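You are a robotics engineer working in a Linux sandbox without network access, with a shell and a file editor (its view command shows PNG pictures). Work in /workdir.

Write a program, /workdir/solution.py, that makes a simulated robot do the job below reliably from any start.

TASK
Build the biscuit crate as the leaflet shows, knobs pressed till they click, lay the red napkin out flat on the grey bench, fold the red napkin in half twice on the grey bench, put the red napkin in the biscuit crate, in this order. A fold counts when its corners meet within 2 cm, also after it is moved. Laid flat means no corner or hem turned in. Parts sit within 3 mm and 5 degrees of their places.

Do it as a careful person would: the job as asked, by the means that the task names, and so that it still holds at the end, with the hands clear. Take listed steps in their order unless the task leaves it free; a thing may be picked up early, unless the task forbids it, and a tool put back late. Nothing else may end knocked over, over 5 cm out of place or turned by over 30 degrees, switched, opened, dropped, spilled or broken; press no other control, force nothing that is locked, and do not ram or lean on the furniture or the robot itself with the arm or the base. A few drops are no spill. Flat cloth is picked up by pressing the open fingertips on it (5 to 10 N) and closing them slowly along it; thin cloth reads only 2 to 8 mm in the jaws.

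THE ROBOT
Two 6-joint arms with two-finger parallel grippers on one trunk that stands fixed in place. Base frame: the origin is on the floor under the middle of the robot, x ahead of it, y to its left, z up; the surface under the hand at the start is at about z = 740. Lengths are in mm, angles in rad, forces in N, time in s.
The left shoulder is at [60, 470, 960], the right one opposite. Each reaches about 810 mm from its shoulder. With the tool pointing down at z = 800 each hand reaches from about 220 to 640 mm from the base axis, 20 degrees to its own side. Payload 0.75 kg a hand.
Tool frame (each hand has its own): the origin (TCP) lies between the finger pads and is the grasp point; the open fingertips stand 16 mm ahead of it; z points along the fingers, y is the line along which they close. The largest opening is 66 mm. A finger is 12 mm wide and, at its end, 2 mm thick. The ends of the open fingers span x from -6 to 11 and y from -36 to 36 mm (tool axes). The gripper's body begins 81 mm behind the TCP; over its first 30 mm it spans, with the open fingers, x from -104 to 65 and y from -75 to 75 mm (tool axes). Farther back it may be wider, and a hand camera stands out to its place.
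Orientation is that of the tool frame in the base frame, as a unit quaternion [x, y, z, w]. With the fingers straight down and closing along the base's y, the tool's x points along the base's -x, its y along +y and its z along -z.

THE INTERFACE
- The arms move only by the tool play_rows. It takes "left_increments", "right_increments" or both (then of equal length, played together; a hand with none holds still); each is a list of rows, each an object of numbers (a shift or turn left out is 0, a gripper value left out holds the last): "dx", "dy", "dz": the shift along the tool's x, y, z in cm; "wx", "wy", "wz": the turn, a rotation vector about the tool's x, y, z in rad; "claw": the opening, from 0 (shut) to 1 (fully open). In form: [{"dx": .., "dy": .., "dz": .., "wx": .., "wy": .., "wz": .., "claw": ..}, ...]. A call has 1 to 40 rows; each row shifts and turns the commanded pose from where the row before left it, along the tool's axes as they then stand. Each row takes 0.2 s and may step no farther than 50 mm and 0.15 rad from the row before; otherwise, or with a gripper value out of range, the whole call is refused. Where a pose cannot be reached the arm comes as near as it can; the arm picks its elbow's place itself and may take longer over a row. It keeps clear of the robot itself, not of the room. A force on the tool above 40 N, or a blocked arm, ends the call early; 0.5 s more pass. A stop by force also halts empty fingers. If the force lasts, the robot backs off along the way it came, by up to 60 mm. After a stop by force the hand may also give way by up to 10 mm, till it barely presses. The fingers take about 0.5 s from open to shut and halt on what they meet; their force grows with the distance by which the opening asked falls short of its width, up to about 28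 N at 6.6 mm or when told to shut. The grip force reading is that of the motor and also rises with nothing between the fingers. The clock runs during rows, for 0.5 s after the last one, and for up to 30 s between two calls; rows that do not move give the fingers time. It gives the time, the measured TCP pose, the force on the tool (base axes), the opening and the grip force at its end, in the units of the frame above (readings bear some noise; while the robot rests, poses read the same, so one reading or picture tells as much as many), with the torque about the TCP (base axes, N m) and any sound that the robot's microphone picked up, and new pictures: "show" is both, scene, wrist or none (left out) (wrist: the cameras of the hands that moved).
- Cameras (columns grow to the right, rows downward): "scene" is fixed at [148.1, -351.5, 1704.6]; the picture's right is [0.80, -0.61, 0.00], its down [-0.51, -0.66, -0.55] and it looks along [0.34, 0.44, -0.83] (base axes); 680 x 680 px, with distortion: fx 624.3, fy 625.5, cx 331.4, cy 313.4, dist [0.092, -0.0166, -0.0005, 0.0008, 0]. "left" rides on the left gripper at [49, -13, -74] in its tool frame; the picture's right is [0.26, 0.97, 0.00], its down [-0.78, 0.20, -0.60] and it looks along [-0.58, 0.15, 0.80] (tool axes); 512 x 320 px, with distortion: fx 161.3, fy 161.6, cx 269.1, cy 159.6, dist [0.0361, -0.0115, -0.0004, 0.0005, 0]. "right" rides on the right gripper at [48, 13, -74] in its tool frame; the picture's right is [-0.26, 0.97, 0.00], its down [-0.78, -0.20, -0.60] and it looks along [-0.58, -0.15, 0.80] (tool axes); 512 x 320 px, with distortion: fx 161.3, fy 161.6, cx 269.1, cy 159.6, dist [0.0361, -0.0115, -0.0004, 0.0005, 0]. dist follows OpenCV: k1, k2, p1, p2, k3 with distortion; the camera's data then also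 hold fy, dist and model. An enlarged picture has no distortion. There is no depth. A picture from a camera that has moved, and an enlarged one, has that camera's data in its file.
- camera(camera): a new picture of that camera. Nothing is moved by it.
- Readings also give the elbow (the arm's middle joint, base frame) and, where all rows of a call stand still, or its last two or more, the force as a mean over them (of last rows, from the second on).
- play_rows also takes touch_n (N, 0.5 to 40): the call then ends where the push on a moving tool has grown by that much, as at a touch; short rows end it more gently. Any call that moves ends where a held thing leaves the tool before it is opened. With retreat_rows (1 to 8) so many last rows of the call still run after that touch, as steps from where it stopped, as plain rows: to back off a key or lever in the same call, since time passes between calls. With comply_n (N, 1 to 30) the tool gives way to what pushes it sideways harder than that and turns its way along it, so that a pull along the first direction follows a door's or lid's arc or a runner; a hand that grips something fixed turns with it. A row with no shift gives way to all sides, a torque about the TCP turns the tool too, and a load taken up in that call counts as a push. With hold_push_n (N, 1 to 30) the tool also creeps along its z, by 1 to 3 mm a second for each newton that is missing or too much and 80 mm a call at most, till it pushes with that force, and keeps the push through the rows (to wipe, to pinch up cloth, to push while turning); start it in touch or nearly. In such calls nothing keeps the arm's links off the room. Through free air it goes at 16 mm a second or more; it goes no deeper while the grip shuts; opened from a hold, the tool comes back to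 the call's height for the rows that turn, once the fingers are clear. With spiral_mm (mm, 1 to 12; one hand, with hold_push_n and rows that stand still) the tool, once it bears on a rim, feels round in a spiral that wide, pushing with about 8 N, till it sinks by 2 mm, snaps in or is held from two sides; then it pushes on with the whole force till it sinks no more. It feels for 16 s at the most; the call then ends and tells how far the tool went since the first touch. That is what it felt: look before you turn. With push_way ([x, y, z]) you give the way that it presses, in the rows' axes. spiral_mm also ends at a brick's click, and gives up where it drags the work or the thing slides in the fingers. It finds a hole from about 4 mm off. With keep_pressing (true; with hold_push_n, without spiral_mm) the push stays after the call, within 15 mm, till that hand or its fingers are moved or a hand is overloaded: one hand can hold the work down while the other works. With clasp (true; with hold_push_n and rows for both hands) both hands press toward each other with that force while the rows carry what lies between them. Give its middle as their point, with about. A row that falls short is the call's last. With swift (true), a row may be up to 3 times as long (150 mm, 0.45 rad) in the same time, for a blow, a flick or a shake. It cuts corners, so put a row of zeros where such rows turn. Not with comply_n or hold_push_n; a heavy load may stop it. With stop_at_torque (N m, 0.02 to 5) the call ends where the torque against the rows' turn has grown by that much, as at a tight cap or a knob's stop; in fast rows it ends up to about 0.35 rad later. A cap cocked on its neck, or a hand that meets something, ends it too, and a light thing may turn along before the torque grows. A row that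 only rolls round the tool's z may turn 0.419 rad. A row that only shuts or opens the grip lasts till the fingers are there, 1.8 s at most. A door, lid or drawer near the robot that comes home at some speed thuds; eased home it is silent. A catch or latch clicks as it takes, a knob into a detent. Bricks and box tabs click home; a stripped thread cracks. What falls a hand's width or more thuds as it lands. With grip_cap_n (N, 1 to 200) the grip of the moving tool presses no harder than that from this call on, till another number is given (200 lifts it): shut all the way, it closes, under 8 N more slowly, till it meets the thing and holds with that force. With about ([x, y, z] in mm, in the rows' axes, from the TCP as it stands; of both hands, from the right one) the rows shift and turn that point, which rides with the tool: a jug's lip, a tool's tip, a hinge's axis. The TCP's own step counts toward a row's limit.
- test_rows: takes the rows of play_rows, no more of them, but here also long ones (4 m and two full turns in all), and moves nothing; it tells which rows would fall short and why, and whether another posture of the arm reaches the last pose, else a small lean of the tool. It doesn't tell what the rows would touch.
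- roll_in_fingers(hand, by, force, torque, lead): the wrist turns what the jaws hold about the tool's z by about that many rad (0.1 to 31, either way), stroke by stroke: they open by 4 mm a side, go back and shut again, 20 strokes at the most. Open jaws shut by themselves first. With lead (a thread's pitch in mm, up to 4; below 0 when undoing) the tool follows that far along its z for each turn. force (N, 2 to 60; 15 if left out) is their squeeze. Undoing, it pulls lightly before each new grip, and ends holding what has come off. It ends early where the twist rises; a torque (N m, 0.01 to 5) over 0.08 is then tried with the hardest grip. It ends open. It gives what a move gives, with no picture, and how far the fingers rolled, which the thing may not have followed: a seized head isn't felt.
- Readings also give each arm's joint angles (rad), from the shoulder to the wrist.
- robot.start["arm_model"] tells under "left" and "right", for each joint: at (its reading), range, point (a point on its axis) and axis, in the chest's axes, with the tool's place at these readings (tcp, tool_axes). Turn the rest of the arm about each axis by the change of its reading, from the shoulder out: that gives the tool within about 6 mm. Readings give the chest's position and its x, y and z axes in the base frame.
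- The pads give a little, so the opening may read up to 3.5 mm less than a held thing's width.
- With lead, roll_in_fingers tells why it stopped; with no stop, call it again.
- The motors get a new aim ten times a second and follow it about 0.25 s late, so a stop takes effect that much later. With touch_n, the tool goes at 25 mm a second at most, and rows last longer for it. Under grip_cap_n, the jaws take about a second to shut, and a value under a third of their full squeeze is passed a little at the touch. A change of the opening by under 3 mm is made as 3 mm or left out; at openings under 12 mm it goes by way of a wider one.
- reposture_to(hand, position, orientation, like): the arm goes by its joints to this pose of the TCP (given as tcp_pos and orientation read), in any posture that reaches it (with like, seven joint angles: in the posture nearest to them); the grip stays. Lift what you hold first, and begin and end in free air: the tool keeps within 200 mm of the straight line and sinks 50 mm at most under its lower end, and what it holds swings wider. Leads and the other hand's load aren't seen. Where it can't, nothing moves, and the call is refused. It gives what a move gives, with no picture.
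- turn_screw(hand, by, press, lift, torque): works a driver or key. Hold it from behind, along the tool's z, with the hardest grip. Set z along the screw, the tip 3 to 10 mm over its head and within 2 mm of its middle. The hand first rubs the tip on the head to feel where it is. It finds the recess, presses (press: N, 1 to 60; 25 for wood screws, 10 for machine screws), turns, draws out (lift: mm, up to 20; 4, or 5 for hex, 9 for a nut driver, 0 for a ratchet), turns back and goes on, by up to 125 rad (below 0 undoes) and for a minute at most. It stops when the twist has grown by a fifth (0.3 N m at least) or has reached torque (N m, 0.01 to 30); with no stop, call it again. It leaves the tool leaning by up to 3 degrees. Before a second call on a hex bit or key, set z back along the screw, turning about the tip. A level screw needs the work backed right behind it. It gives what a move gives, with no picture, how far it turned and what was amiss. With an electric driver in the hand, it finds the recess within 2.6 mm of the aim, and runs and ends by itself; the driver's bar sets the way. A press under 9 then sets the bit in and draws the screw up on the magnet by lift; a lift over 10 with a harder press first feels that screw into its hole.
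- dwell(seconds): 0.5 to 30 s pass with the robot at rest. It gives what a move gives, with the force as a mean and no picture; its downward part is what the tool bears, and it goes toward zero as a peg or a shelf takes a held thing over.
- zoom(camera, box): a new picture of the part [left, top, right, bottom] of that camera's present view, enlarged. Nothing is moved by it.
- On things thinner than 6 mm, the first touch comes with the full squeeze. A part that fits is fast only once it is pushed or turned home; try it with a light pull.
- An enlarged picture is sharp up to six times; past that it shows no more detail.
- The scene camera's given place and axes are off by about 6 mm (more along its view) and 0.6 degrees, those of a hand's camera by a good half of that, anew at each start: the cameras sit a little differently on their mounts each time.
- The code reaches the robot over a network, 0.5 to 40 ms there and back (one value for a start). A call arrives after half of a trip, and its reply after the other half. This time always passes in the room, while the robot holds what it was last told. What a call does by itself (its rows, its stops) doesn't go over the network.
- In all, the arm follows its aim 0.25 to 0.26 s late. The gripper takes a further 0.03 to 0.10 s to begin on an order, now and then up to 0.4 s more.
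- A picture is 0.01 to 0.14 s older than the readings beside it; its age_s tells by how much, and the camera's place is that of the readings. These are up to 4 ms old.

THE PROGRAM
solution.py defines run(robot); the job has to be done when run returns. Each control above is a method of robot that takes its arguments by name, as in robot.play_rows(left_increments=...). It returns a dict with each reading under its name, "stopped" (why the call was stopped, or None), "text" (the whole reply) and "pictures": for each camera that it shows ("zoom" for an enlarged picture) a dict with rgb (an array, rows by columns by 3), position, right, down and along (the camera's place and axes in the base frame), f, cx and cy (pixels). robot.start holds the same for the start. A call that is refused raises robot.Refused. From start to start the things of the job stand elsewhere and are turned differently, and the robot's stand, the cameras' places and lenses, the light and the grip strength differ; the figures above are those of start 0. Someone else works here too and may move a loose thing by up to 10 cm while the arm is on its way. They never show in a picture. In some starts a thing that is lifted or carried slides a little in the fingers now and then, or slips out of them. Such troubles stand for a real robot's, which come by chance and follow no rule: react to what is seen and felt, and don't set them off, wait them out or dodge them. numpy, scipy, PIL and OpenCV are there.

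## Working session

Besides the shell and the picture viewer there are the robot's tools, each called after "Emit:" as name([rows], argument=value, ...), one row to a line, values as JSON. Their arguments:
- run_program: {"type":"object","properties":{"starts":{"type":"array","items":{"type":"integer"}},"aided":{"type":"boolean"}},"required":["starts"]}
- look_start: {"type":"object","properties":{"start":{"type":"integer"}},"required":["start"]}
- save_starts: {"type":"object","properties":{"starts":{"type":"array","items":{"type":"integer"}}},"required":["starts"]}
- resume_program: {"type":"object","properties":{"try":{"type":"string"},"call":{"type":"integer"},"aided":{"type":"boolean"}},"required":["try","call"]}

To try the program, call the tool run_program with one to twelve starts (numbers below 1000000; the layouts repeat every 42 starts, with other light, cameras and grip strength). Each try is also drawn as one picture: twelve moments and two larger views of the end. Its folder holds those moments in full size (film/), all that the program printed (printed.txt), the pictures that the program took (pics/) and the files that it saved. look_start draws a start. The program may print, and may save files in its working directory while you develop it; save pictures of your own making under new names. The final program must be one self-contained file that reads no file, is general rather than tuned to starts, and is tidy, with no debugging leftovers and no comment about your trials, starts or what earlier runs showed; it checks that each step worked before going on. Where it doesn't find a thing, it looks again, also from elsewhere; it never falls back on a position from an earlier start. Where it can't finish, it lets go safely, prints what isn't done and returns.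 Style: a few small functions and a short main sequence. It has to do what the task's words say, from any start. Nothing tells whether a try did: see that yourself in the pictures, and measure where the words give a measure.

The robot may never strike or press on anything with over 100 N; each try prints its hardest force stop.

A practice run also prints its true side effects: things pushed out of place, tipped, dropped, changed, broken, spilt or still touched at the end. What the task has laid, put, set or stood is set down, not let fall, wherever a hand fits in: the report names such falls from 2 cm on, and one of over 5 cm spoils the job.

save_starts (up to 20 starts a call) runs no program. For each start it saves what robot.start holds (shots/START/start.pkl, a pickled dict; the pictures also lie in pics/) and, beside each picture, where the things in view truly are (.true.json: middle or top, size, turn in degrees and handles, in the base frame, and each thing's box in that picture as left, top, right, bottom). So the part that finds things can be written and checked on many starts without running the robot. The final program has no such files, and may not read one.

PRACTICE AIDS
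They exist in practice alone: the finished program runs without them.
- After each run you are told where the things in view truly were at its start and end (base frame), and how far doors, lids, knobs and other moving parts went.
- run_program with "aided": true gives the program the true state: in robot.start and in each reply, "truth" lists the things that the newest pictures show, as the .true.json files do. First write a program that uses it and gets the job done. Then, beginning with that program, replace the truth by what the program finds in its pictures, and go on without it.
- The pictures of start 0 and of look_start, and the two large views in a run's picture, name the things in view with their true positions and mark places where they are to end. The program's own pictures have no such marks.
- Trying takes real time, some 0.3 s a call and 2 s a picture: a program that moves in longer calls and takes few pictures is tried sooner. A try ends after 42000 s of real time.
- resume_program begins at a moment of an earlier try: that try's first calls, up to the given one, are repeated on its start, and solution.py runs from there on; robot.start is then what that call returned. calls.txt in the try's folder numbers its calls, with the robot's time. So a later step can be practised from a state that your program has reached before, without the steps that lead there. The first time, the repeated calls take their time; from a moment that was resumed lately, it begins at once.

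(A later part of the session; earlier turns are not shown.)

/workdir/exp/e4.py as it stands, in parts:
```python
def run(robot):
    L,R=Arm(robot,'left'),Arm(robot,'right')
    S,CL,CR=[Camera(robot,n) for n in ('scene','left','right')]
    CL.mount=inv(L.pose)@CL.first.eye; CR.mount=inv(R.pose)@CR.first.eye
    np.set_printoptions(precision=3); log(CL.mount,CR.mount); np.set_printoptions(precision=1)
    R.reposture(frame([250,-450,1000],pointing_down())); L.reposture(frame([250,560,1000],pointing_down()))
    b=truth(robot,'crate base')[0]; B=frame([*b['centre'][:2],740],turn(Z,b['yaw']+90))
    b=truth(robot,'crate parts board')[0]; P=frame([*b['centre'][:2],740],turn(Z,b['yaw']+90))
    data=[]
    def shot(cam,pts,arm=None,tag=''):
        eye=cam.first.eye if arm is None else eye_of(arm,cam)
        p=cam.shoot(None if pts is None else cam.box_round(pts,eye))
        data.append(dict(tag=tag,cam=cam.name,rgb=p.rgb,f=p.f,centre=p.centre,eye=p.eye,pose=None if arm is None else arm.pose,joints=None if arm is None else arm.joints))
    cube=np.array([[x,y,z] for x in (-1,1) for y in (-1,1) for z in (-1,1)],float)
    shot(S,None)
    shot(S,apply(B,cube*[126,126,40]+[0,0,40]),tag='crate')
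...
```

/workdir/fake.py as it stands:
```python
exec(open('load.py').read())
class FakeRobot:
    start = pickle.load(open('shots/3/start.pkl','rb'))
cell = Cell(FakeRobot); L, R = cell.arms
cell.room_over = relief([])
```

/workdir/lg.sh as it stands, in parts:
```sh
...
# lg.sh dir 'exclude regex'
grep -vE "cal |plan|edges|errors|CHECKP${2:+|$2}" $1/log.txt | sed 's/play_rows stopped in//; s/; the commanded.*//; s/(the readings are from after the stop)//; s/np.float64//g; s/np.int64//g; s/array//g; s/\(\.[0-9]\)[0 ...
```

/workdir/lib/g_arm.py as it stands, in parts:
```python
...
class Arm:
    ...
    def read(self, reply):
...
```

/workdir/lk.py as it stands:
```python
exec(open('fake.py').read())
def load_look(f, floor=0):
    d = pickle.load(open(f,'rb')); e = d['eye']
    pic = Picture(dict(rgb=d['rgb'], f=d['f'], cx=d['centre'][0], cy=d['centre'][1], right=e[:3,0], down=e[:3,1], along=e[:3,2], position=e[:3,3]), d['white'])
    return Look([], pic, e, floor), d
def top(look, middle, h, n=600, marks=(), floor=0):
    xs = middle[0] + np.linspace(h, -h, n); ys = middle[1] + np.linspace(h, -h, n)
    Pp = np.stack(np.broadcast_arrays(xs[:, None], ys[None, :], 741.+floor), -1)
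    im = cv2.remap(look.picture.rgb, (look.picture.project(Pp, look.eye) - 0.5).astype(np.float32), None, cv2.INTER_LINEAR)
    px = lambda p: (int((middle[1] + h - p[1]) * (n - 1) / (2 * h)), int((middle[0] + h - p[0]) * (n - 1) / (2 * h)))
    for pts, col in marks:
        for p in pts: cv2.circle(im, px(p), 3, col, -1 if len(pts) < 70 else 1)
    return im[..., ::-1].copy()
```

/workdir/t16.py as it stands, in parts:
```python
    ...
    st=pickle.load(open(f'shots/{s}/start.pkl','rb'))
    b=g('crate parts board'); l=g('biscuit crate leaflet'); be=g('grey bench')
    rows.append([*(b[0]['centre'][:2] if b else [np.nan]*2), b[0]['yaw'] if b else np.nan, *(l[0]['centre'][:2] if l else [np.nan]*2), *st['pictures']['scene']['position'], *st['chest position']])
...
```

```bash
cd /workdir; for s in 0 2 5 9 11 13 17 20 27 31 35 40; do echo "== $s: $(grep -E "TRUTH (crate|biscuit)" runs/093_start$s/log.txt | sed 's/.*TRUTH//; s/biscuit crate/bc/; s/crate parts//' | tr -d '\n' | cut -c1-330)"; grep -E " take 0\.[012]| pick 0\.[0-3]| peg 0\.[0-3]|crate [123] |REFUSED|edges.*None" runs/093_start$s/log.txt | cut -c1-130 | head -6; done; grep -E "^ *[0-9]+ #[0-9]+   peg" runs/093_start{9,13,35}/log.txt | cut -c12-175 | awk '{print}' | head -50
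```

```text
== 0:  crate base [429. 104. 779.] crate base [421.  93. 779.] crate base [414.  80. 779.] crate base [ 393. -308.  779.] crate base [ 388. -387.  779.]
 111 #123 crate 1 0.69 [1.3 0.2 0.7]
 113 #128 crate 1 0.62 [ 0.6 -0.2 -0.4]
 115 #133 crate 1 0.56 [3.3 1.4 0.3]
 117 #138 crate 1 0.56 [ 0.9  1.1 -1.1]
 542 #510    REFUSED swing left [-0.5 -0.1  2.5  1.4  0.5  1.4] [-1.1 -0.   2.3  0.8  0.6 -1.6]
== 2:  crate base [409.  82. 779.] crate base [396.  80. 779.] crate base [ 383. -311.  779.] crate base [ 380. -390.  779.]
 440 #406   peg 0.33 [0.7, 0.71] moved [ 0.2  0.8 -0.4  3.  -3.   0. ] off [ 0.  -0.5 23.9] axis [-3.  -2.9] err [-0.2 -1.2 -0.7] 
== 5:  crate base [424.  93. 779.] crate base [ 401. -312.  780.] crate base [ 397. -392.  779.]
 112 #128 crate 1 0.65 [-0.  -0.1  0.8]
 114 #133 crate 1 0.66 [-0.5 -1.2  1.3]
 115 #138 crate 1 0.65 [2.  1.3 1.3]
 117 #143 crate 1 0.63 [0.1 0.3 0.3]
 376 #405    REFUSED swing left [ 0.1 -0.4  2.6 -0.4  0.7  1. ] [-0.5 -0.   2.6 -2.   0.7 -0.5]
 383 #411   peg 0.39 [0.4, 0.59] moved [-2.2 -2.4 -0.6  1.  -0.3  0. ] off [-1.3 -3.3 25.7] axis [-0.4 -0.8] err [ 0.8 -0.9  1.3] 
== 9:  crate base [400.  75. 779.] crate base [ 378. -318.  779.] crate base [ 375. -396.  779.]
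 419 #413   peg 0.24 [0.52, 0.66] moved [-1.3  0.3 -0.8 -2.4 -3.6 -0. ] off [-0.2  0.  26.5] axis [-3.9  2.6] err [ 1.  -0.2  2.3]
 511 #478   peg 0.39 [0.35, 0.57] moved [-0.   0.1 -0.1  0.1  0.3  0. ] off [-1.4  2.9 62. ] axis [ 0.1 -0.3] err [-1.4  2.8 61.1]
 643 #578   peg 0.39 [0.35, 0.56] moved [-0.2  0.2 -0.4  3.1 -3.1  0.1] off [-0.3 -1.9 68. ] axis [-3.4 -2.6] err [-0.1 -1.9 43.3]
1092 #924    REFUSED swing left [ 0.1 -0.4  2.6 -0.4  0.9  1.5] [-0.5 -0.   2.6 -1.9  0.8 -0.6]
1102 #934   peg 0.38 [0.43, 0.71] moved [-0.2 -0.4 -0.1  0.4  0.1  0. ] off [ 0.5 -0.2 17.2] axis [-0.2 -0.4] err [0.6 0.2 1.3] F 
1112 #940   peg 0.34 [0.54, 0.67] moved [-0.7 -0.5  0.3  1.5  2.4 -0. ] off [ 3.  -7.1  8.9] axis [ 1.6 -0.2] err [ 3.4 -6.1  7.3]
== 11:  crate base [418.  86. 779.] crate base [ 390. -315.  779.] crate base [ 385. -397.  780.]
 432 #415    REFUSED swing left [-0.4 -0.   2.3  0.4  1.3  0.3] [-0.2  0.7  1.5 -1.3  1.3  2. ]
 534 #494    REFUSED swing left [-0.8 -0.3  2.6 -2.4 -0.7  2.3] [-1.2  0.5  1.6  0.6  1.7  0.6]
 534 #495    REFUSED swing left [-0.8 -0.3  2.6 -2.4 -0.7  2.3] [-1.   0.   2.1 -0.9  0.5  1.5]
 534 #496    REFUSED swing left [-0.8 -0.3  2.6 -2.4 -0.7  2.3] [-0.9 -0.3  2.3 -1.6 -0.1  1.9]
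 536 #499    REFUSED swing left [-0.8 -0.3  2.6 -2.4 -0.7  2.3] [ 0.  -0.5  2.2 -0.   1.5 -0. ]
 536 #500    REFUSED swing left [-0.8 -0.3  2.6 -2.4 -0.7  2.3] [-0.4 -0.5  2.4 -1.2  0.4  1.2]
== 13:  crate base [398.  65. 779.] crate base [ 376. -311.  779.] crate base [ 370. -399.  779.]
 341 #327 crate 1 0.54 [ 0.8 -1.   1.6]
== 17:  crate base [411.  83. 779.] crate base [399.  70. 779.] crate base [391. -23. 779.] crate base [384.  54. 779.] crate base [ 371. -324.  779.] crate base [ 369. -400.  779.]
 112 #122 crate 1 0.62 [ 1.7  0.8 -0.5]
 114 #127 crate 1 0.56 [0.4 0.7 0.1]
 121 #137 crate 1 0.54 [ 1.3 -5.1  1.6]
== 20:  crate base [416.  73. 779.] crate base [407.  65. 779.] crate base [ 386. -330.  779.] crate base [ 381. -409.  779.]
 116 #127 crate 1 0.72 [-0.4 -0.   0.6]
1428 #1197    REFUSED swing left [-0.6 -0.2  2.5  1.3  0.5  1.6] [-1.2  0.   2.3  0.9  0.7 -1.6]
== 27:  crate base [441.  68. 779.] crate base [396.  72. 779.] crate base [ 376. -326.  779.] crate base [ 373. -396.  779.]
 107 #117 crate 1 0.77 [-1.9 -0.6 -1.1]
 378 #376   peg 0.39 [0.78, 0.57] moved [0.1 0.  0.6 1.4 0.6 0. ] off [ 4.1 -3.5  8.4] axis [-0.2 -0.2] err [ 3.6 -3.   6.9] F [ 2
 561 #504 pick 0.35 [-0.1  0.6  1.1] [-0.6  1.  -2.2] tool [ 0.5  0.6 -0.7] [-0.4 -0.5 -0.7]
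== 31:  crate base [409.  70. 779.] crate base [ 379. -324.  779.] crate base [ 376. -401.  779.]
== 35:  crate base [415.  86. 779.] crate base [404.  76. 779.] crate base [ 386. -309.  779.] crate base [ 384. -388.  779.]
 114 #124 crate 1 0.67 [-0.8  0.2 -0.2]
 115 #129 crate 1 0.67 [-1.2 -0.7 -1.3]
== 40:  crate base [394.  67. 779.] crate base [ 367. -318.  779.] crate base [ 364. -406.  779.]
 500 #479 pick 0.38 [-0.8 -1.5 -0.1] [-0.1 -0.1  0.5] tool [ 0.7 -0.3 -0.6] [-0.6  0.3 -0.8]
 557 #526 pick 0.30 [ 0.1 -1.8 -0.5] [-2.3 -0.6  3.1] tool [ 0.1 -0.  -1. ] [-1.   0.1 -0.1]
 576 #542 pick 0.38 [-0.9 -1.3  0.4] [ 0.3  0.6 -0.5] tool [ 0.7 -0.3 -0.6] [-0.6  0.3 -0.8]
 667 #620 pick 0.33 [-1.  -1.4 -0.1] [-0.1 -0.4 -0.6] tool [ 0.7 -0.3 -0.6] [-0.6  0.3 -0.8]
 732 #672    REFUSED swing left [-0.9 -0.2  2.6 -1.2 -0.3  1.1] [-0.3  0.8  1.  -0.8  1.6 -1.2]
 732 #673    REFUSED swing left [-0.9 -0.2  2.6 -1.2 -0.3  1.1] [-0.6  0.2  1.8 -1.   0.6 -0. ]
art9/log.txt: 419 #413   peg 0.24 [0.52, 0.66] moved [-1.3  0.3 -0.8 -2.4 -3.6 -0. ] off [-0.2  0.  26.5] axis [-3.9  2.6] err [ 1.  -0.2  2.3] F [ 0.9 -1.5  4.1]
art9/log.txt: 505 #471   peg 0.46 [0.37, 0.56] moved [-0.1 -0.8 -0.7  0.1 -1.3  0. ] off [-0.3 -2.7 68.8] axis [-1.   0.2] err [-0.1 -1.9 44.5] F [ 1.1 -2.   5.5]
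art9/log.txt: 508 #475   peg 0.42 [0.33, 0.57] moved [-0.4 -0.2 -0.3 -0.   0.  -0. ] off [-1.4  2.3 62.6] axis [-0.1 -0.1] err [-1.   2.5 46.9] F [-0.2 -1.9  0.5]
art9/log.txt: 511 #478   peg 0.39 [0.35, 0.57] moved [-0.   0.1 -0.1  0.1  0.3  0. ] off [-1.4  2.9 62. ] axis [ 0.1 -0.3] err [-1.4  2.8 61.1] F [-1.  -1.   0.1]
art9/log.txt: 517 #481   peg 0.43 [0.36, 0.58] moved [-0.2  0.1 -0.4  0.3  0.7  0. ] off [-1.   4.5 60.7] axis [ 0.6 -0.9] err [-0.9  4.2 60.1] F [-1.  -0.1  0.6]
art9/log.txt: 522 #486   peg 0.62 [0.35, 0.56] moved [ 0.4  0.1 -0.7  0.5  0.9  0. ] off [-0.5  4.  87.4] axis [ 0.9 -0.5] err [-0.9  3.9 63.1] F [2.1 1.7 3.6]
art9/log.txt: 525 #490   peg 0.52 [0.34, 0.53] moved [-0.3  0.1 -0.2 -0.1  0.1 -0. ] off [-1.8  3.4 77.4] axis [-0.1  0.1] err [-1.6  3.3 61.6] F [1.  4.  4.5]
art9/log.txt: 529 #493   peg 0.44 [0.32, 0.57] moved [-0.1  0.1  0.2  0.3  0.3  0. ] off [-1.3  1.2 66.5] axis [ 0.  -0.1] err [-1.3  1.3 65.2] F [-1.2  1.7  4.4]
art9/log.txt: 535 #496   peg 0.50 [0.34, 0.55] moved [-0.  -0.2  0.5 -0.1 -0.3 -0. ] off [-0.1  1.1 65.8] axis [-0.8  0.1] err [-0.2  1.4 64.2] F [ 0.4 -0.5  0.6]
art9/log.txt: 540 #501   peg 0.65 [0.32, 0.55] moved [ 0.3  0.   0.4 -0.1 -0.2  0. ] off [-0.2  1.1 92.2] axis [-0.3  0.5] err [-0.5  1.2 66.8] F [0.5 1.4 4.1]
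art9/log.txt: 543 #505   peg 0.56 [0.32, 0.55] moved [-0.1 -0.1  0.1  0.1  0.1 -0. ] off [ 0.1 -1.1 82.8] axis [-0.2  0.5] err [ 0.  -0.7 66.5] F [ 0.8 -1.9  4.3]
art9/log.txt: 547 #508   peg 0.47 [0.33, 0.54] moved [ 0.1 -0.6 -0.8 -0.3 -0.  -0. ] off [ 0.2 -3.1 67.5] axis [-0.5  1.2] err [-0.1 -2.2 67.2] F [ 0.6 -2.3  6. ]
art9/log.txt: 553 #511   peg 0.49 [0.32, 0.57] moved [-0.2 -0.5 -0.9 -0.1  0.5 -0. ] off [ 1.5  0.5 64.9] axis [-0.1  0.1] err [ 1.5  1.  64.7] F [0.7 2.1 0.3]
art9/log.txt: 558 #516   peg 0.64 [0.35, 0.54] moved [ 0.2 -0.1 -1.  -0.3  0.2 -0. ] off [ 1.3 -0.9 91.8] axis [-0.2  1. ] err [ 1.  -0.4 67.7] F [0.3 1.5 5.2]
art9/log.txt: 561 #520   peg 0.60 [0.28, 0.55] moved [-0.  -0.2 -0.  -0.1 -0.2  0. ] off [-0.1 -3.2 84.5] axis [-1.   0.9] err [-0.3 -2.6 68.3] F [ 2.3 -0.8  4.4]
art9/log.txt: 564 #523   peg 0.48 [0.35, 0.56] moved [ 0.  -0.  -0.1  0.2  0.1  0. ] off [ 0.6 -3.5 69.5] axis [-0.7  1. ] err [ 0.3 -2.9 68.3] F [-1.1 -1.7  5.1]
art9/log.txt: 570 #526   peg 0.45 [0.36, 0.56] moved [-0.2  0.1  0.   0.4  0.8 -0. ] off [ 0.8 -0.3 66.3] axis [0.  0.1] err [ 0.7 -0.1 65. ] F [-1.   2.3  1.6]
art9/log.txt: 575 #531   peg 0.63 [0.32, 0.53] moved [ 0.2  0.2  0.3  0.   0.2 -0. ] off [ 1.3 -1.  92.3] axis [-0.7  0.4] err [ 0.8 -0.9 66.8] F [0.5 1.7 5.3]
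art9/log.txt: 578 #535   peg 0.53 [0.36, 0.55] moved [ 0.1 -0.2 -0.1 -0.  -0.2  0. ] off [ 0.  -2.9 83.3] axis [-1.1  0.7] err [-0.3 -2.3 67.2] F [ 1.5 -2.3  5. ]
art9/log.txt: 582 #538   peg 0.47 [0.35, 0.56] moved [-0.5 -0.1  0.   0.5  0.7 -0. ] off [ 0.1 -3.6 68.3] axis [-0.2  0.7] err [ 0.3 -3.  67. ] F [-0.1 -3.1  5.7]
art9/log.txt: 588 #541   peg 0.50 [0.32, 0.55] moved [-0.3 -0.3  0.   0.3  0.4  0. ] off [ 1.  -0.8 66.4] axis [-0.7  0.3] err [ 0.9 -0.2 65.2] F [-0.3 -0.2  0.8]
art9/log.txt: 643 #578   peg 0.39 [0.35, 0.56] moved [-0.2  0.2 -0.4  3.1 -3.1  0.1] off [-0.3 -1.9 68. ] axis [-3.4 -2.6] err [-0.1 -1.9 43.3] F [ 0.3 -3.7  3.3]
art9/log.txt: 646 #582   peg 0.44 [0.33, 0.56] moved [-0.2  1.5 -0.   4.4 -0.9  0. ] off [-0.5  2.1 61.7] axis [-1.1 -4.6] err [-0.4  0.6 45.7] F [ 0.2 -3.2  4.5]
art9/log.txt: 648 #585   peg 0.44 [0.27, 0.56] moved [0.2 0.2 0.3 1.5 0.1 0. ] off [-0.5  2.8 61.7] axis [-1.  -6.2] err [-1.1  0.9 60.6] F [ 0.3 -3.4  3.3]
art9/log.txt: 654 #588   peg 0.48 [0.32, 0.58] moved [-0.2  0.4  0.2  1.7  0.5  0.1] off [ 0.8  5.5 59.2] axis [-0.6 -7.2] err [ 0.6  3.  58.3] F [-1.3  0.6 -2. ]
art9/log.txt: 659 #593   peg 0.63 [0.31, 0.53] moved [ 0.3  0.5 -0.2  1.4  0.3  0.1] off [ 1.6  1.1 86.9] axis [-0.9 -6.2] err [ 0.9 -1.2 62.3] F [1.7 0.1 4.1]
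art9/log.txt: 662 #597   peg 0.53 [0.35, 0.55] moved [-0.1  0.4  0.1  0.8  0.7  0.1] off [ 0.4  2.2 77.6] axis [-0.5 -5.5] err [ 0.1  0.2 61.7] F [-0.8 -2.3  4.5]
art9/log.txt: 665 #600   peg 0.45 [0.32, 0.57] moved [-0.2 -0.6 -0.  -0.  -0.4 -0. ] off [ 0.7  4.9 66.8] axis [-1.6 -4.7] err [ 0.5  3.9 66. ] F [ 0.  -0.8  5.5]
art9/log.txt: 671 #603   peg 0.48 [0.28, 0.56] moved [-0.4 -0.5  0.   0.3  0.1  0. ] off [ 1.2  6.5 64.8] axis [-1.1 -5.8] err [ 1.2  5.  64. ] F [-0.2  1.1 -0.6]
art9/log.txt: 676 #608   peg 0.65 [0.32, 0.56] moved [ 0.1 -0.3 -0.  -0.2 -0.5 -0. ] off [ 2.6  3.7 92. ] axis [-1.7 -4.8] err [ 2.   2.1 67.2] F [ 0.5 -0.2  6. ]
art9/log.txt: 679 #612   peg 0.60 [0.33, 0.56] moved [-0.1  0.1 -0.1 -0.1  0.1  0. ] off [ 2.   7.9 82. ] axis [-1.  -5.1] err [ 1.7  5.7 66.4] F [0.1 0.6 5.2]
art9/log.txt: 683 #615   peg 0.52 [0.31, 0.57] moved [-0.3 -0.3 -0.1  0.5  0.5  0.1] off [ 2.9  8.8 67.4] axis [-0.7 -5.6] err [ 2.7  7.2 66.8] F [-0.9 -3.7  4.3]
art9/log.txt: 689 #618   peg 0.52 [0.33, 0.57] moved [-0.3 -0.3  0.2  0.5  0.5  0.1] off [ 2.6 11.4 64.2] axis [-0.6 -6.1] err [ 2.4  9.5 63.2] F [-2.   2.8  1.4]
art9/log.txt: 694 #623   peg 0.67 [0.32, 0.54] moved [-0.   0.1 -0.  -0.1 -0.1 -0. ] off [ 2.7  6.3 90.3] axis [-1.2 -5.1] err [ 2.3  4.3 65.6] F [ 1.1 -1.7  5.2]
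art9/log.txt: 697 #627   peg 0.61 [0.37, 0.57] moved [ 0.  -0.3  0.2  0.2  0.2  0. ] off [ 2.1 12.  78.9] axis [-1.3 -6.1] err [ 1.5 10.1 62.9] F [0.1 2.6 5.5]
art9/log.txt: 700 #630   peg 0.52 [0.38, 0.57] moved [-0.3 -0.  -0.1  0.4  0.4  0. ] off [ 3.   8.6 66.7] axis [-0.9 -5.3] err [ 2.9  6.8 66. ] F [ 0.1 -2.6  5.2]
art9/log.txt: 706 #633   peg 0.51 [0.37, 0.57] moved [-0.4 -0.1 -0.   0.3  0.5  0.1] off [ 2.  12.5 63.8] axis [-0.8 -6. ] err [ 1.9 10.5 63.2] F [-0.5  1.6  0. ]
art9/log.txt: 711 #638   peg 0.68 [0.31, 0.53] moved [ 0.   0.1 -0.2 -0.   0.2  0. ] off [ 3.1  7.3 91.2] axis [-1.3 -5.1] err [ 2.5  5.3 66.5] F [ 0.  -1.2  4.2]
art9/log.txt: 714 #642   peg 0.58 [0.35, 0.55] moved [-0.  -0.3  0.1  0.  -0.2 -0. ] off [ 1.2 11.3 80. ] axis [-1.7 -5.8] err [ 0.7  9.5 64.1] F [1.6 2.9 4.3]
art9/log.txt: 718 #645   peg 0.53 [0.32, 0.58] moved [-0.1  0.  -0.1  0.2  0.6  0.1] off [ 2.2  8.9 67.3] axis [-1.  -5.4] err [ 1.7  7.  66.5] F [ 0.7 -2.6  5.2]
art9/log.txt: 724 #648   peg 0.50 [0.32, 0.58] moved [-0.4  0.  -0.1  0.1  0.4  0. ] off [-0.3 15.5 62.3] axis [-0.8 -6.1] err [-0.4 13.3 61.8] F [ 0.2 -0.5 -3.4]
art9/log.txt: 844 #732   peg 0.73 [0.6, 0.86] moved [-1.8 -0.8  0.1  0.   0.5 -0. ] off [-2.1 -0.3 24.6] axis [0.6 0.1] err [-0.2  0.5 -0.5] F [ 0.5 -3.1  3.6]
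art9/log.txt: 847 #736   peg 0.71 [0.72, 0.86] moved [-0.1 -0.1  0.  -0.2  0.   0. ] off [-1.8 -0.7 14.6] axis [0.4 0.2] err [-1.6 -0.6 -1.4] F [0.3 0.  4.1]
art9/log.txt: 851 #739   peg 0.67 [0.53, 0.74] moved [ 0.5 -0.  -0.1  0.1 -0.1 -0. ] off [-0.5 -0.2  1.1] axis [ 0.  -0.1] err [-0.9 -0.2  0.3] F [-0.3 -1.   3.5]
art9/log.txt: 906 #777   peg 0.84 [0.56, 0.77] moved [-1.4  0.4 -1.8 -0.4  1.8  0. ] off [ 0.1  2.4 22.3] axis [1.6 0.3] err [ 1.4  1.9 -0.9] F [-0.6 -0.3  3.1]
art9/log.txt: 908 #781   peg 0.82 [0.55, 0.79] moved [-0.2 -0.2  0.   0.2  0.3 -0. ] off [-0.3 -1.5 16.9] axis [ 0.2 -0. ] err [-0.1 -1.2  0.9] F [ 3.2 -0.4  3.8]
art9/log.txt: 912 #784   peg 0.77 [0.67, 0.74] moved [-0.4  0.6 -0.   1.4  0.6  0. ] off [ 1.3 -3.   9.8] axis [ 0.  -0.8] err [ 1.4 -3.4  8.8] F [-0.2  1.1 11.1]
art9/log.txt: 918 #787   peg 0.72 [0.68, 0.74] moved [-0.6  1.6  0.1  3.3  1.1  0. ] off [ 1.5 -3.4  9.6] axis [ 0.4 -2.6] err [ 1.7 -4.6  8.4] F [ 1.  -0.7 10.6]
art9/log.txt: 923 #792   peg 0.83 [0.59, 0.77] moved [-0.7  1.3  0.3  3.7  1.3  0. ] off [-1.2 -0.8 26. ] axis [ 1.2 -3.6] err [-0.6 -2.1  0.7] F [ 2.6 -0.4  4. ]
art9/log.txt: 926 #796   peg 0.86 [0.62, 0.75] moved [ 0.   0.3 -0.2  1.3  0.5 -0. ] off [ 0.2  0.4 16.4] axis [ 0.7 -1.5] err [ 0.2 -0.1  0.6] F [ 1.8 -0.4  3.4]
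```

```bash
cd /workdir; cat > tmp/t5.py <<'EOF'
import glob, re, pickle
src = ''.join(open(f).read() for f in sorted(glob.glob('lib/[a-g]_*.py'))); exec(src)
np.set_printoptions(precision=1, suppress=True, linewidth=200)
pos, neg = pickle.load(open('tmp/self.pkl', 'rb'))
P = np.array([p[0] for p in pos]); N = np.array([p[0] for p in neg])
def spheres(v):
    a = v[6:]
    return np.array([[a[0], 0, a[1], a[2]], [a[3], a[4], a[5], a[6]], [a[3], -a[4], a[5], a[6]], [a[7], 0, a[8], a[9]], [0, 0, a[10], a[11]], [a[12], 0, a[13], a[14]]])
def clearance(T, v):
    x0, z0, zc, r, z2, r2 = v[:6]; S = spheres(v)
    pts = np.einsum('nij,kj->nki', T[:, :3, :3], S[:, :3]) + T[:, None, :3, 3]
    def box(a, b): return np.hypot(np.maximum(a, 0), np.maximum(b, 0))
    rad = np.hypot(pts[..., 0] - 60, pts[..., 1] - 470)
    return np.stack([box(pts[..., 0] - x0, pts[..., 2] - z0), box(rad - r, pts[..., 2] - zc), box(rad - r2, pts[..., 2] - z2)], -1) - S[None, :, 3, None]
def res(v):
    a = clearance(P, v).min((1, 2)); b = clearance(N, v).min((1, 2))
    return np.r_[3 * np.maximum(a + 0.5, 0), 0.3*np.maximum(-a - 6, 0), 0.5 * np.maximum(-b + 0.5, 0), 0.03 * (v - v0)]
v0 = np.r_[169, 826, 880, 100, 1000, 75, -86, -114, 37, 0, 40, -80, 42, 52, -82, 22, -175, 45, -40, -130, 40].astype(float)
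v = least_squares(res, v0, loss='soft_l1', f_scale=6, max_nfev=80).x.round(); print(v[:6]); print(spheres(v))
C = clearance(P, v); a = C.min((1, 2)); b = clearance(N, v).min((1, 2))
print(np.percentile(a, [0, 5, 25, 50, 75, 90, 95, 99, 100]), np.percentile(b, [0, 0.1, 1, 5]))
print(np.bincount(C.reshape(len(P), -1).argmin(1), minlength=18).reshape(6, 3))
for i in np.argsort(-a)[:8]: print(a[i].round(), P[i][:3, 3], P[i][:3, 2], P[i][:3, 0])
EOF
python3 tmp/t5.py; cat mock.py; grep -n "def fresh" -A3 mock.py | head -3
```

```text
[169. 825. 879. 103. 923.  74.]
[[ -87.    0. -116.   41.]
 [  -2.  -26.  -75.   62.]
 [  -2.   26.  -75.   62.]
 [  41.    0.  -86.   36.]
 [   0.    0. -172.   53.]
 [ -41.    0. -132.   35.]]
[-32.  -12.8  -8.1  -5.2  -2.6  -0.2   0.9   3.4   7.3] [-26.  -13.7  -6.8   0.2]
[[253  33  19]
 [213  12   0]
 [139  16   0]
 [ 55   6   0]
 [ 53   3   0]
 [  1   0   0]]
7.0 [235.6 -16.2 825.9] [ 0.3  0.1 -1. ] [-0.2  1.   0. ]
7.0 [235.1  26.2 813.1] [ 0.1  0.3 -1. ] [-0.2 -0.9 -0.3]
5.0 [269.2 471.9 881.6] [ 0.5  0.4 -0.8] [ 0.7 -0.7  0.1]
4.0 [319.7  94.1 772.5] [ 0.8  0.  -0.6] [-0.5  0.5 -0.6]
4.0 [238.4 165.4 809.1] [ 0.1 -0.2 -1. ] [-0.5 -0.9  0.1]
4.0 [291.3  55.3 805.1] [ 0.5  0.6 -0.6] [-0.3  0.8  0.5]
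4.0 [296.4 217.2 833.7] [ 0.7 -0.5 -0.5] [ 0.1  0.8 -0.6]
4.0 [236.9  35.3 815.1] [ 0.2  0.3 -0.9] [-0.1 -0.9 -0.3]
exec(open('lk.py').read())
P={}; ORACLE=[None]; CLOCK=[0,0]
for _n in ('draw','draw_look','rep','nap','gaps','peek','snap','checkpoint'): globals()[_n]=lambda *a,**k:None
deg=lambda g: np.r_[g[:3], np.degrees(g[3:])]
class Mock:
    class Refused(Exception): pass
    def __init__(s, n=3):
        s.start=pickle.load(open(f'shots/{n}/start.pkl','rb')); s.t=0.0; s.w={'left':66.,'right':66.}
    def bind(s, cell): s.cell=cell; s.T={a.side:a.aim.copy() for a in cell.arms}
    def reply(s):
        r=dict(stopped=None,text='',clock=s.t)
        for a in s.cell.arms:
            T=s.T[a.side]; q=angles(shifted(T,-a.shoulder),a.q)+lags(a.q).mean(0); T=a.told(q)
            r.update({a.side+'_tcp_pos':T[:3,3],a.side+'_orientation':Rotation.from_matrix(T[:3,:3]).as_quat(),a.side+'_joint angles':np.insert(q*a.signs,2,0),a.side+'_width':s.w[a.side],a.side+'_grasp_force':1.5,a.side+'_wrist_force':[0,0,0]})
        return r
    def play_rows(s,**k):
        for side in s.T:
            for row in k.get(side+'_increments',[]):
                s.T[side]=s.T[side]@frame(10*np.array([row['dx'],row['dy'],row['dz']]),rotation([row['wx'],row['wy'],row['wz']]))
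                assert 0<=row.get('claw',0)<=1
                s.w[side]=row.get('claw',s.w[side]/66)*66 or 5
        s.t+=0.5+0.2*max(len(v) for a,v in k.items() if 'incr' in a); return s.reply()
    def reposture_to(s,hand,position,orientation,like): s.T[hand]=frame(position,Rotation.from_quat(orientation).as_matrix()); s.t+=2; return s.reply()
    def dwell(s,seconds): s.t+=seconds; return s.reply()
def fresh(n=3):
    r=Mock(n); c=Cell(r); r.bind(c); c.base=Guess(CRATE_ASIDE,BASE); c.things=[c.base]
    for sh,x,y in ((CREAM,1,0),(RED,-1,0),(GREEN,0,1),(GREEN,0,-1),(RAIL,0,1),(RAIL,0,-1)):
        t=Guess(np.eye(4),sh); c.things.append(t); c.built[t]=frame([x*PITCH,y*PITCH,POST_TOP if sh is RAIL else FLOOR],turn(Z,90*x))
    for x in (-PITCH,PITCH):
        for y in (-PITCH,PITCH): t=Guess(np.eye(4),KNOB); c.things.append(t); c.built[t]=frame([x,y,POST_TOP+8])
    c.place_crate(CRATE_ASIDE); c.room_over=relief(c.things); park(*c.arms); return c
25:def fresh(n=3):
26-    r=Mock(n); c=Cell(r); r.bind(c); c.base=Guess(CRATE_ASIDE,BASE); c.things=[c.base]
27-    for sh,x,y in ((CREAM,1,0),(RED,-1,0),(GREEN,0,1),(GREEN,0,-1),(RAIL,0,1),(RAIL,0,-1)):
```

```bash
cd /workdir; python3 -c "
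import pickle; s=pickle.load(open('shots/3/start.pkl','rb')); print(s['arm_model']['left']['range'], s['arm_model']['right']['range'])"; cat lk.py; cat strip.py; cat sub.py; grep -h "cannot reach\|finds no way\|met something" runs/09[0-3]*/log.txt | cut -c1-120 | head -30
```

```text
[[-3.05433, 3.05433], [-1.81514, 1.22173], [0.0, 0.0], [0.03491, 3.10669], [-3.05433, 3.05433], [-1.8326, 2.19911], [-3.05433, 3.05433]] [[-3.05433, 3.05433], [-1.81514, 1.22173], [0.0, 0.0], [0.03491, 3.10669], [-3.05433, 3.05433], [-1.8326, 2.19911], [-3.05433, 3.05433]]
exec(open('fake.py').read())
def load_look(f, floor=0):
    d = pickle.load(open(f,'rb')); e = d['eye']
    pic = Picture(dict(rgb=d['rgb'], f=d['f'], cx=d['centre'][0], cy=d['centre'][1], right=e[:3,0], down=e[:3,1], along=e[:3,2], position=e[:3,3]), d['white'])
    return Look([], pic, e, floor), d
def top(look, middle, h, n=600, marks=(), floor=0):
    xs = middle[0] + np.linspace(h, -h, n); ys = middle[1] + np.linspace(h, -h, n)
    Pp = np.stack(np.broadcast_arrays(xs[:, None], ys[None, :], 741.+floor), -1)
    im = cv2.remap(look.picture.rgb, (look.picture.project(Pp, look.eye) - 0.5).astype(np.float32), None, cv2.INTER_LINEAR)
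    px = lambda p: (int((middle[1] + h - p[1]) * (n - 1) / (2 * h)), int((middle[0] + h - p[0]) * (n - 1) / (2 * h)))
    for pts, col in marks:
        for p in pts: cv2.circle(im, px(p), 3, col, -1 if len(pts) < 70 else 1)
    return im[..., ::-1].copy()
"""Builds the final file from lib/, leaving out the development lines."""
import ast, glob, re, sys
src = ''.join(open(f).read() for f in sorted(glob.glob('/workdir/lib/[a-z]_*.py')))
DEV = {'log', 'draw', 'draw_look', 'rep', 'nap', 'gaps', 'peek', 'snap', 'checkpoint', 'zoomed'}
drop = set()
for node in ast.walk(ast.parse(src)):
    if isinstance(node, ast.Expr) and isinstance(node.value, ast.Call) and getattr(node.value.func, 'id', '') in DEV:
        drop |= set(range(node.lineno, node.end_lineno + 1))
out = ''.join(l for i, l in enumerate(src.splitlines(True), 1) if i not in drop and not l.rstrip().endswith('#D'))
ast.parse(out)
open(sys.argv[1], 'w').write(out)
print(len(out.splitlines()), 'lines; left over:', re.findall(r'\b(?:%s|P|CLOCK|ORACLE|Spy|deg)[(\[.]' % '|'.join(DEV), out))
def sub(p, *pairs):
    p = p if '/' in p else '/workdir/lib/' + p; s = open(p).read()
    for a, b in pairs:
        assert s.count(a) == 1, (p, a, s.count(a))
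        s = s.replace(a, b)
    open(p, 'w').write(s)
 534 #496 RETRY fit_knobs the left arm finds no way to [ 320.  135. 1033.]
 779 #799 RETRY stow_napkin the right arm cannot reach [ 611. -456.  754.]
 807 #822 RETRY stow_napkin the right arm cannot reach [ 605. -456.  754.]
1879 #1399 RETRY stow_napkin the right arm cannot reach [611. -31. 780.]
 304 #302 BUILD FAILED the left arm cannot reach [404. -36. 905.]
 372 #380 RETRY fit_knobs the left arm cannot reach [313. 336. 770.]
 430 #423 RETRY fit_knobs the left arm cannot reach [313. 336. 770.]
 488 #466 RETRY fit_knobs the left arm cannot reach [313. 336. 770.]
 488 #466 BUILD FAILED the left arm cannot reach [313. 336. 770.]
1843 #1182 RETRY stow_napkin the left arm cannot reach [ 417. -107.  755.]
 764 #675 RETRY fit_knobs the left arm cannot reach [278. 479. 765.]
 995 #850 RETRY fit_knobs the left arm cannot reach [278. 479. 765.]
```

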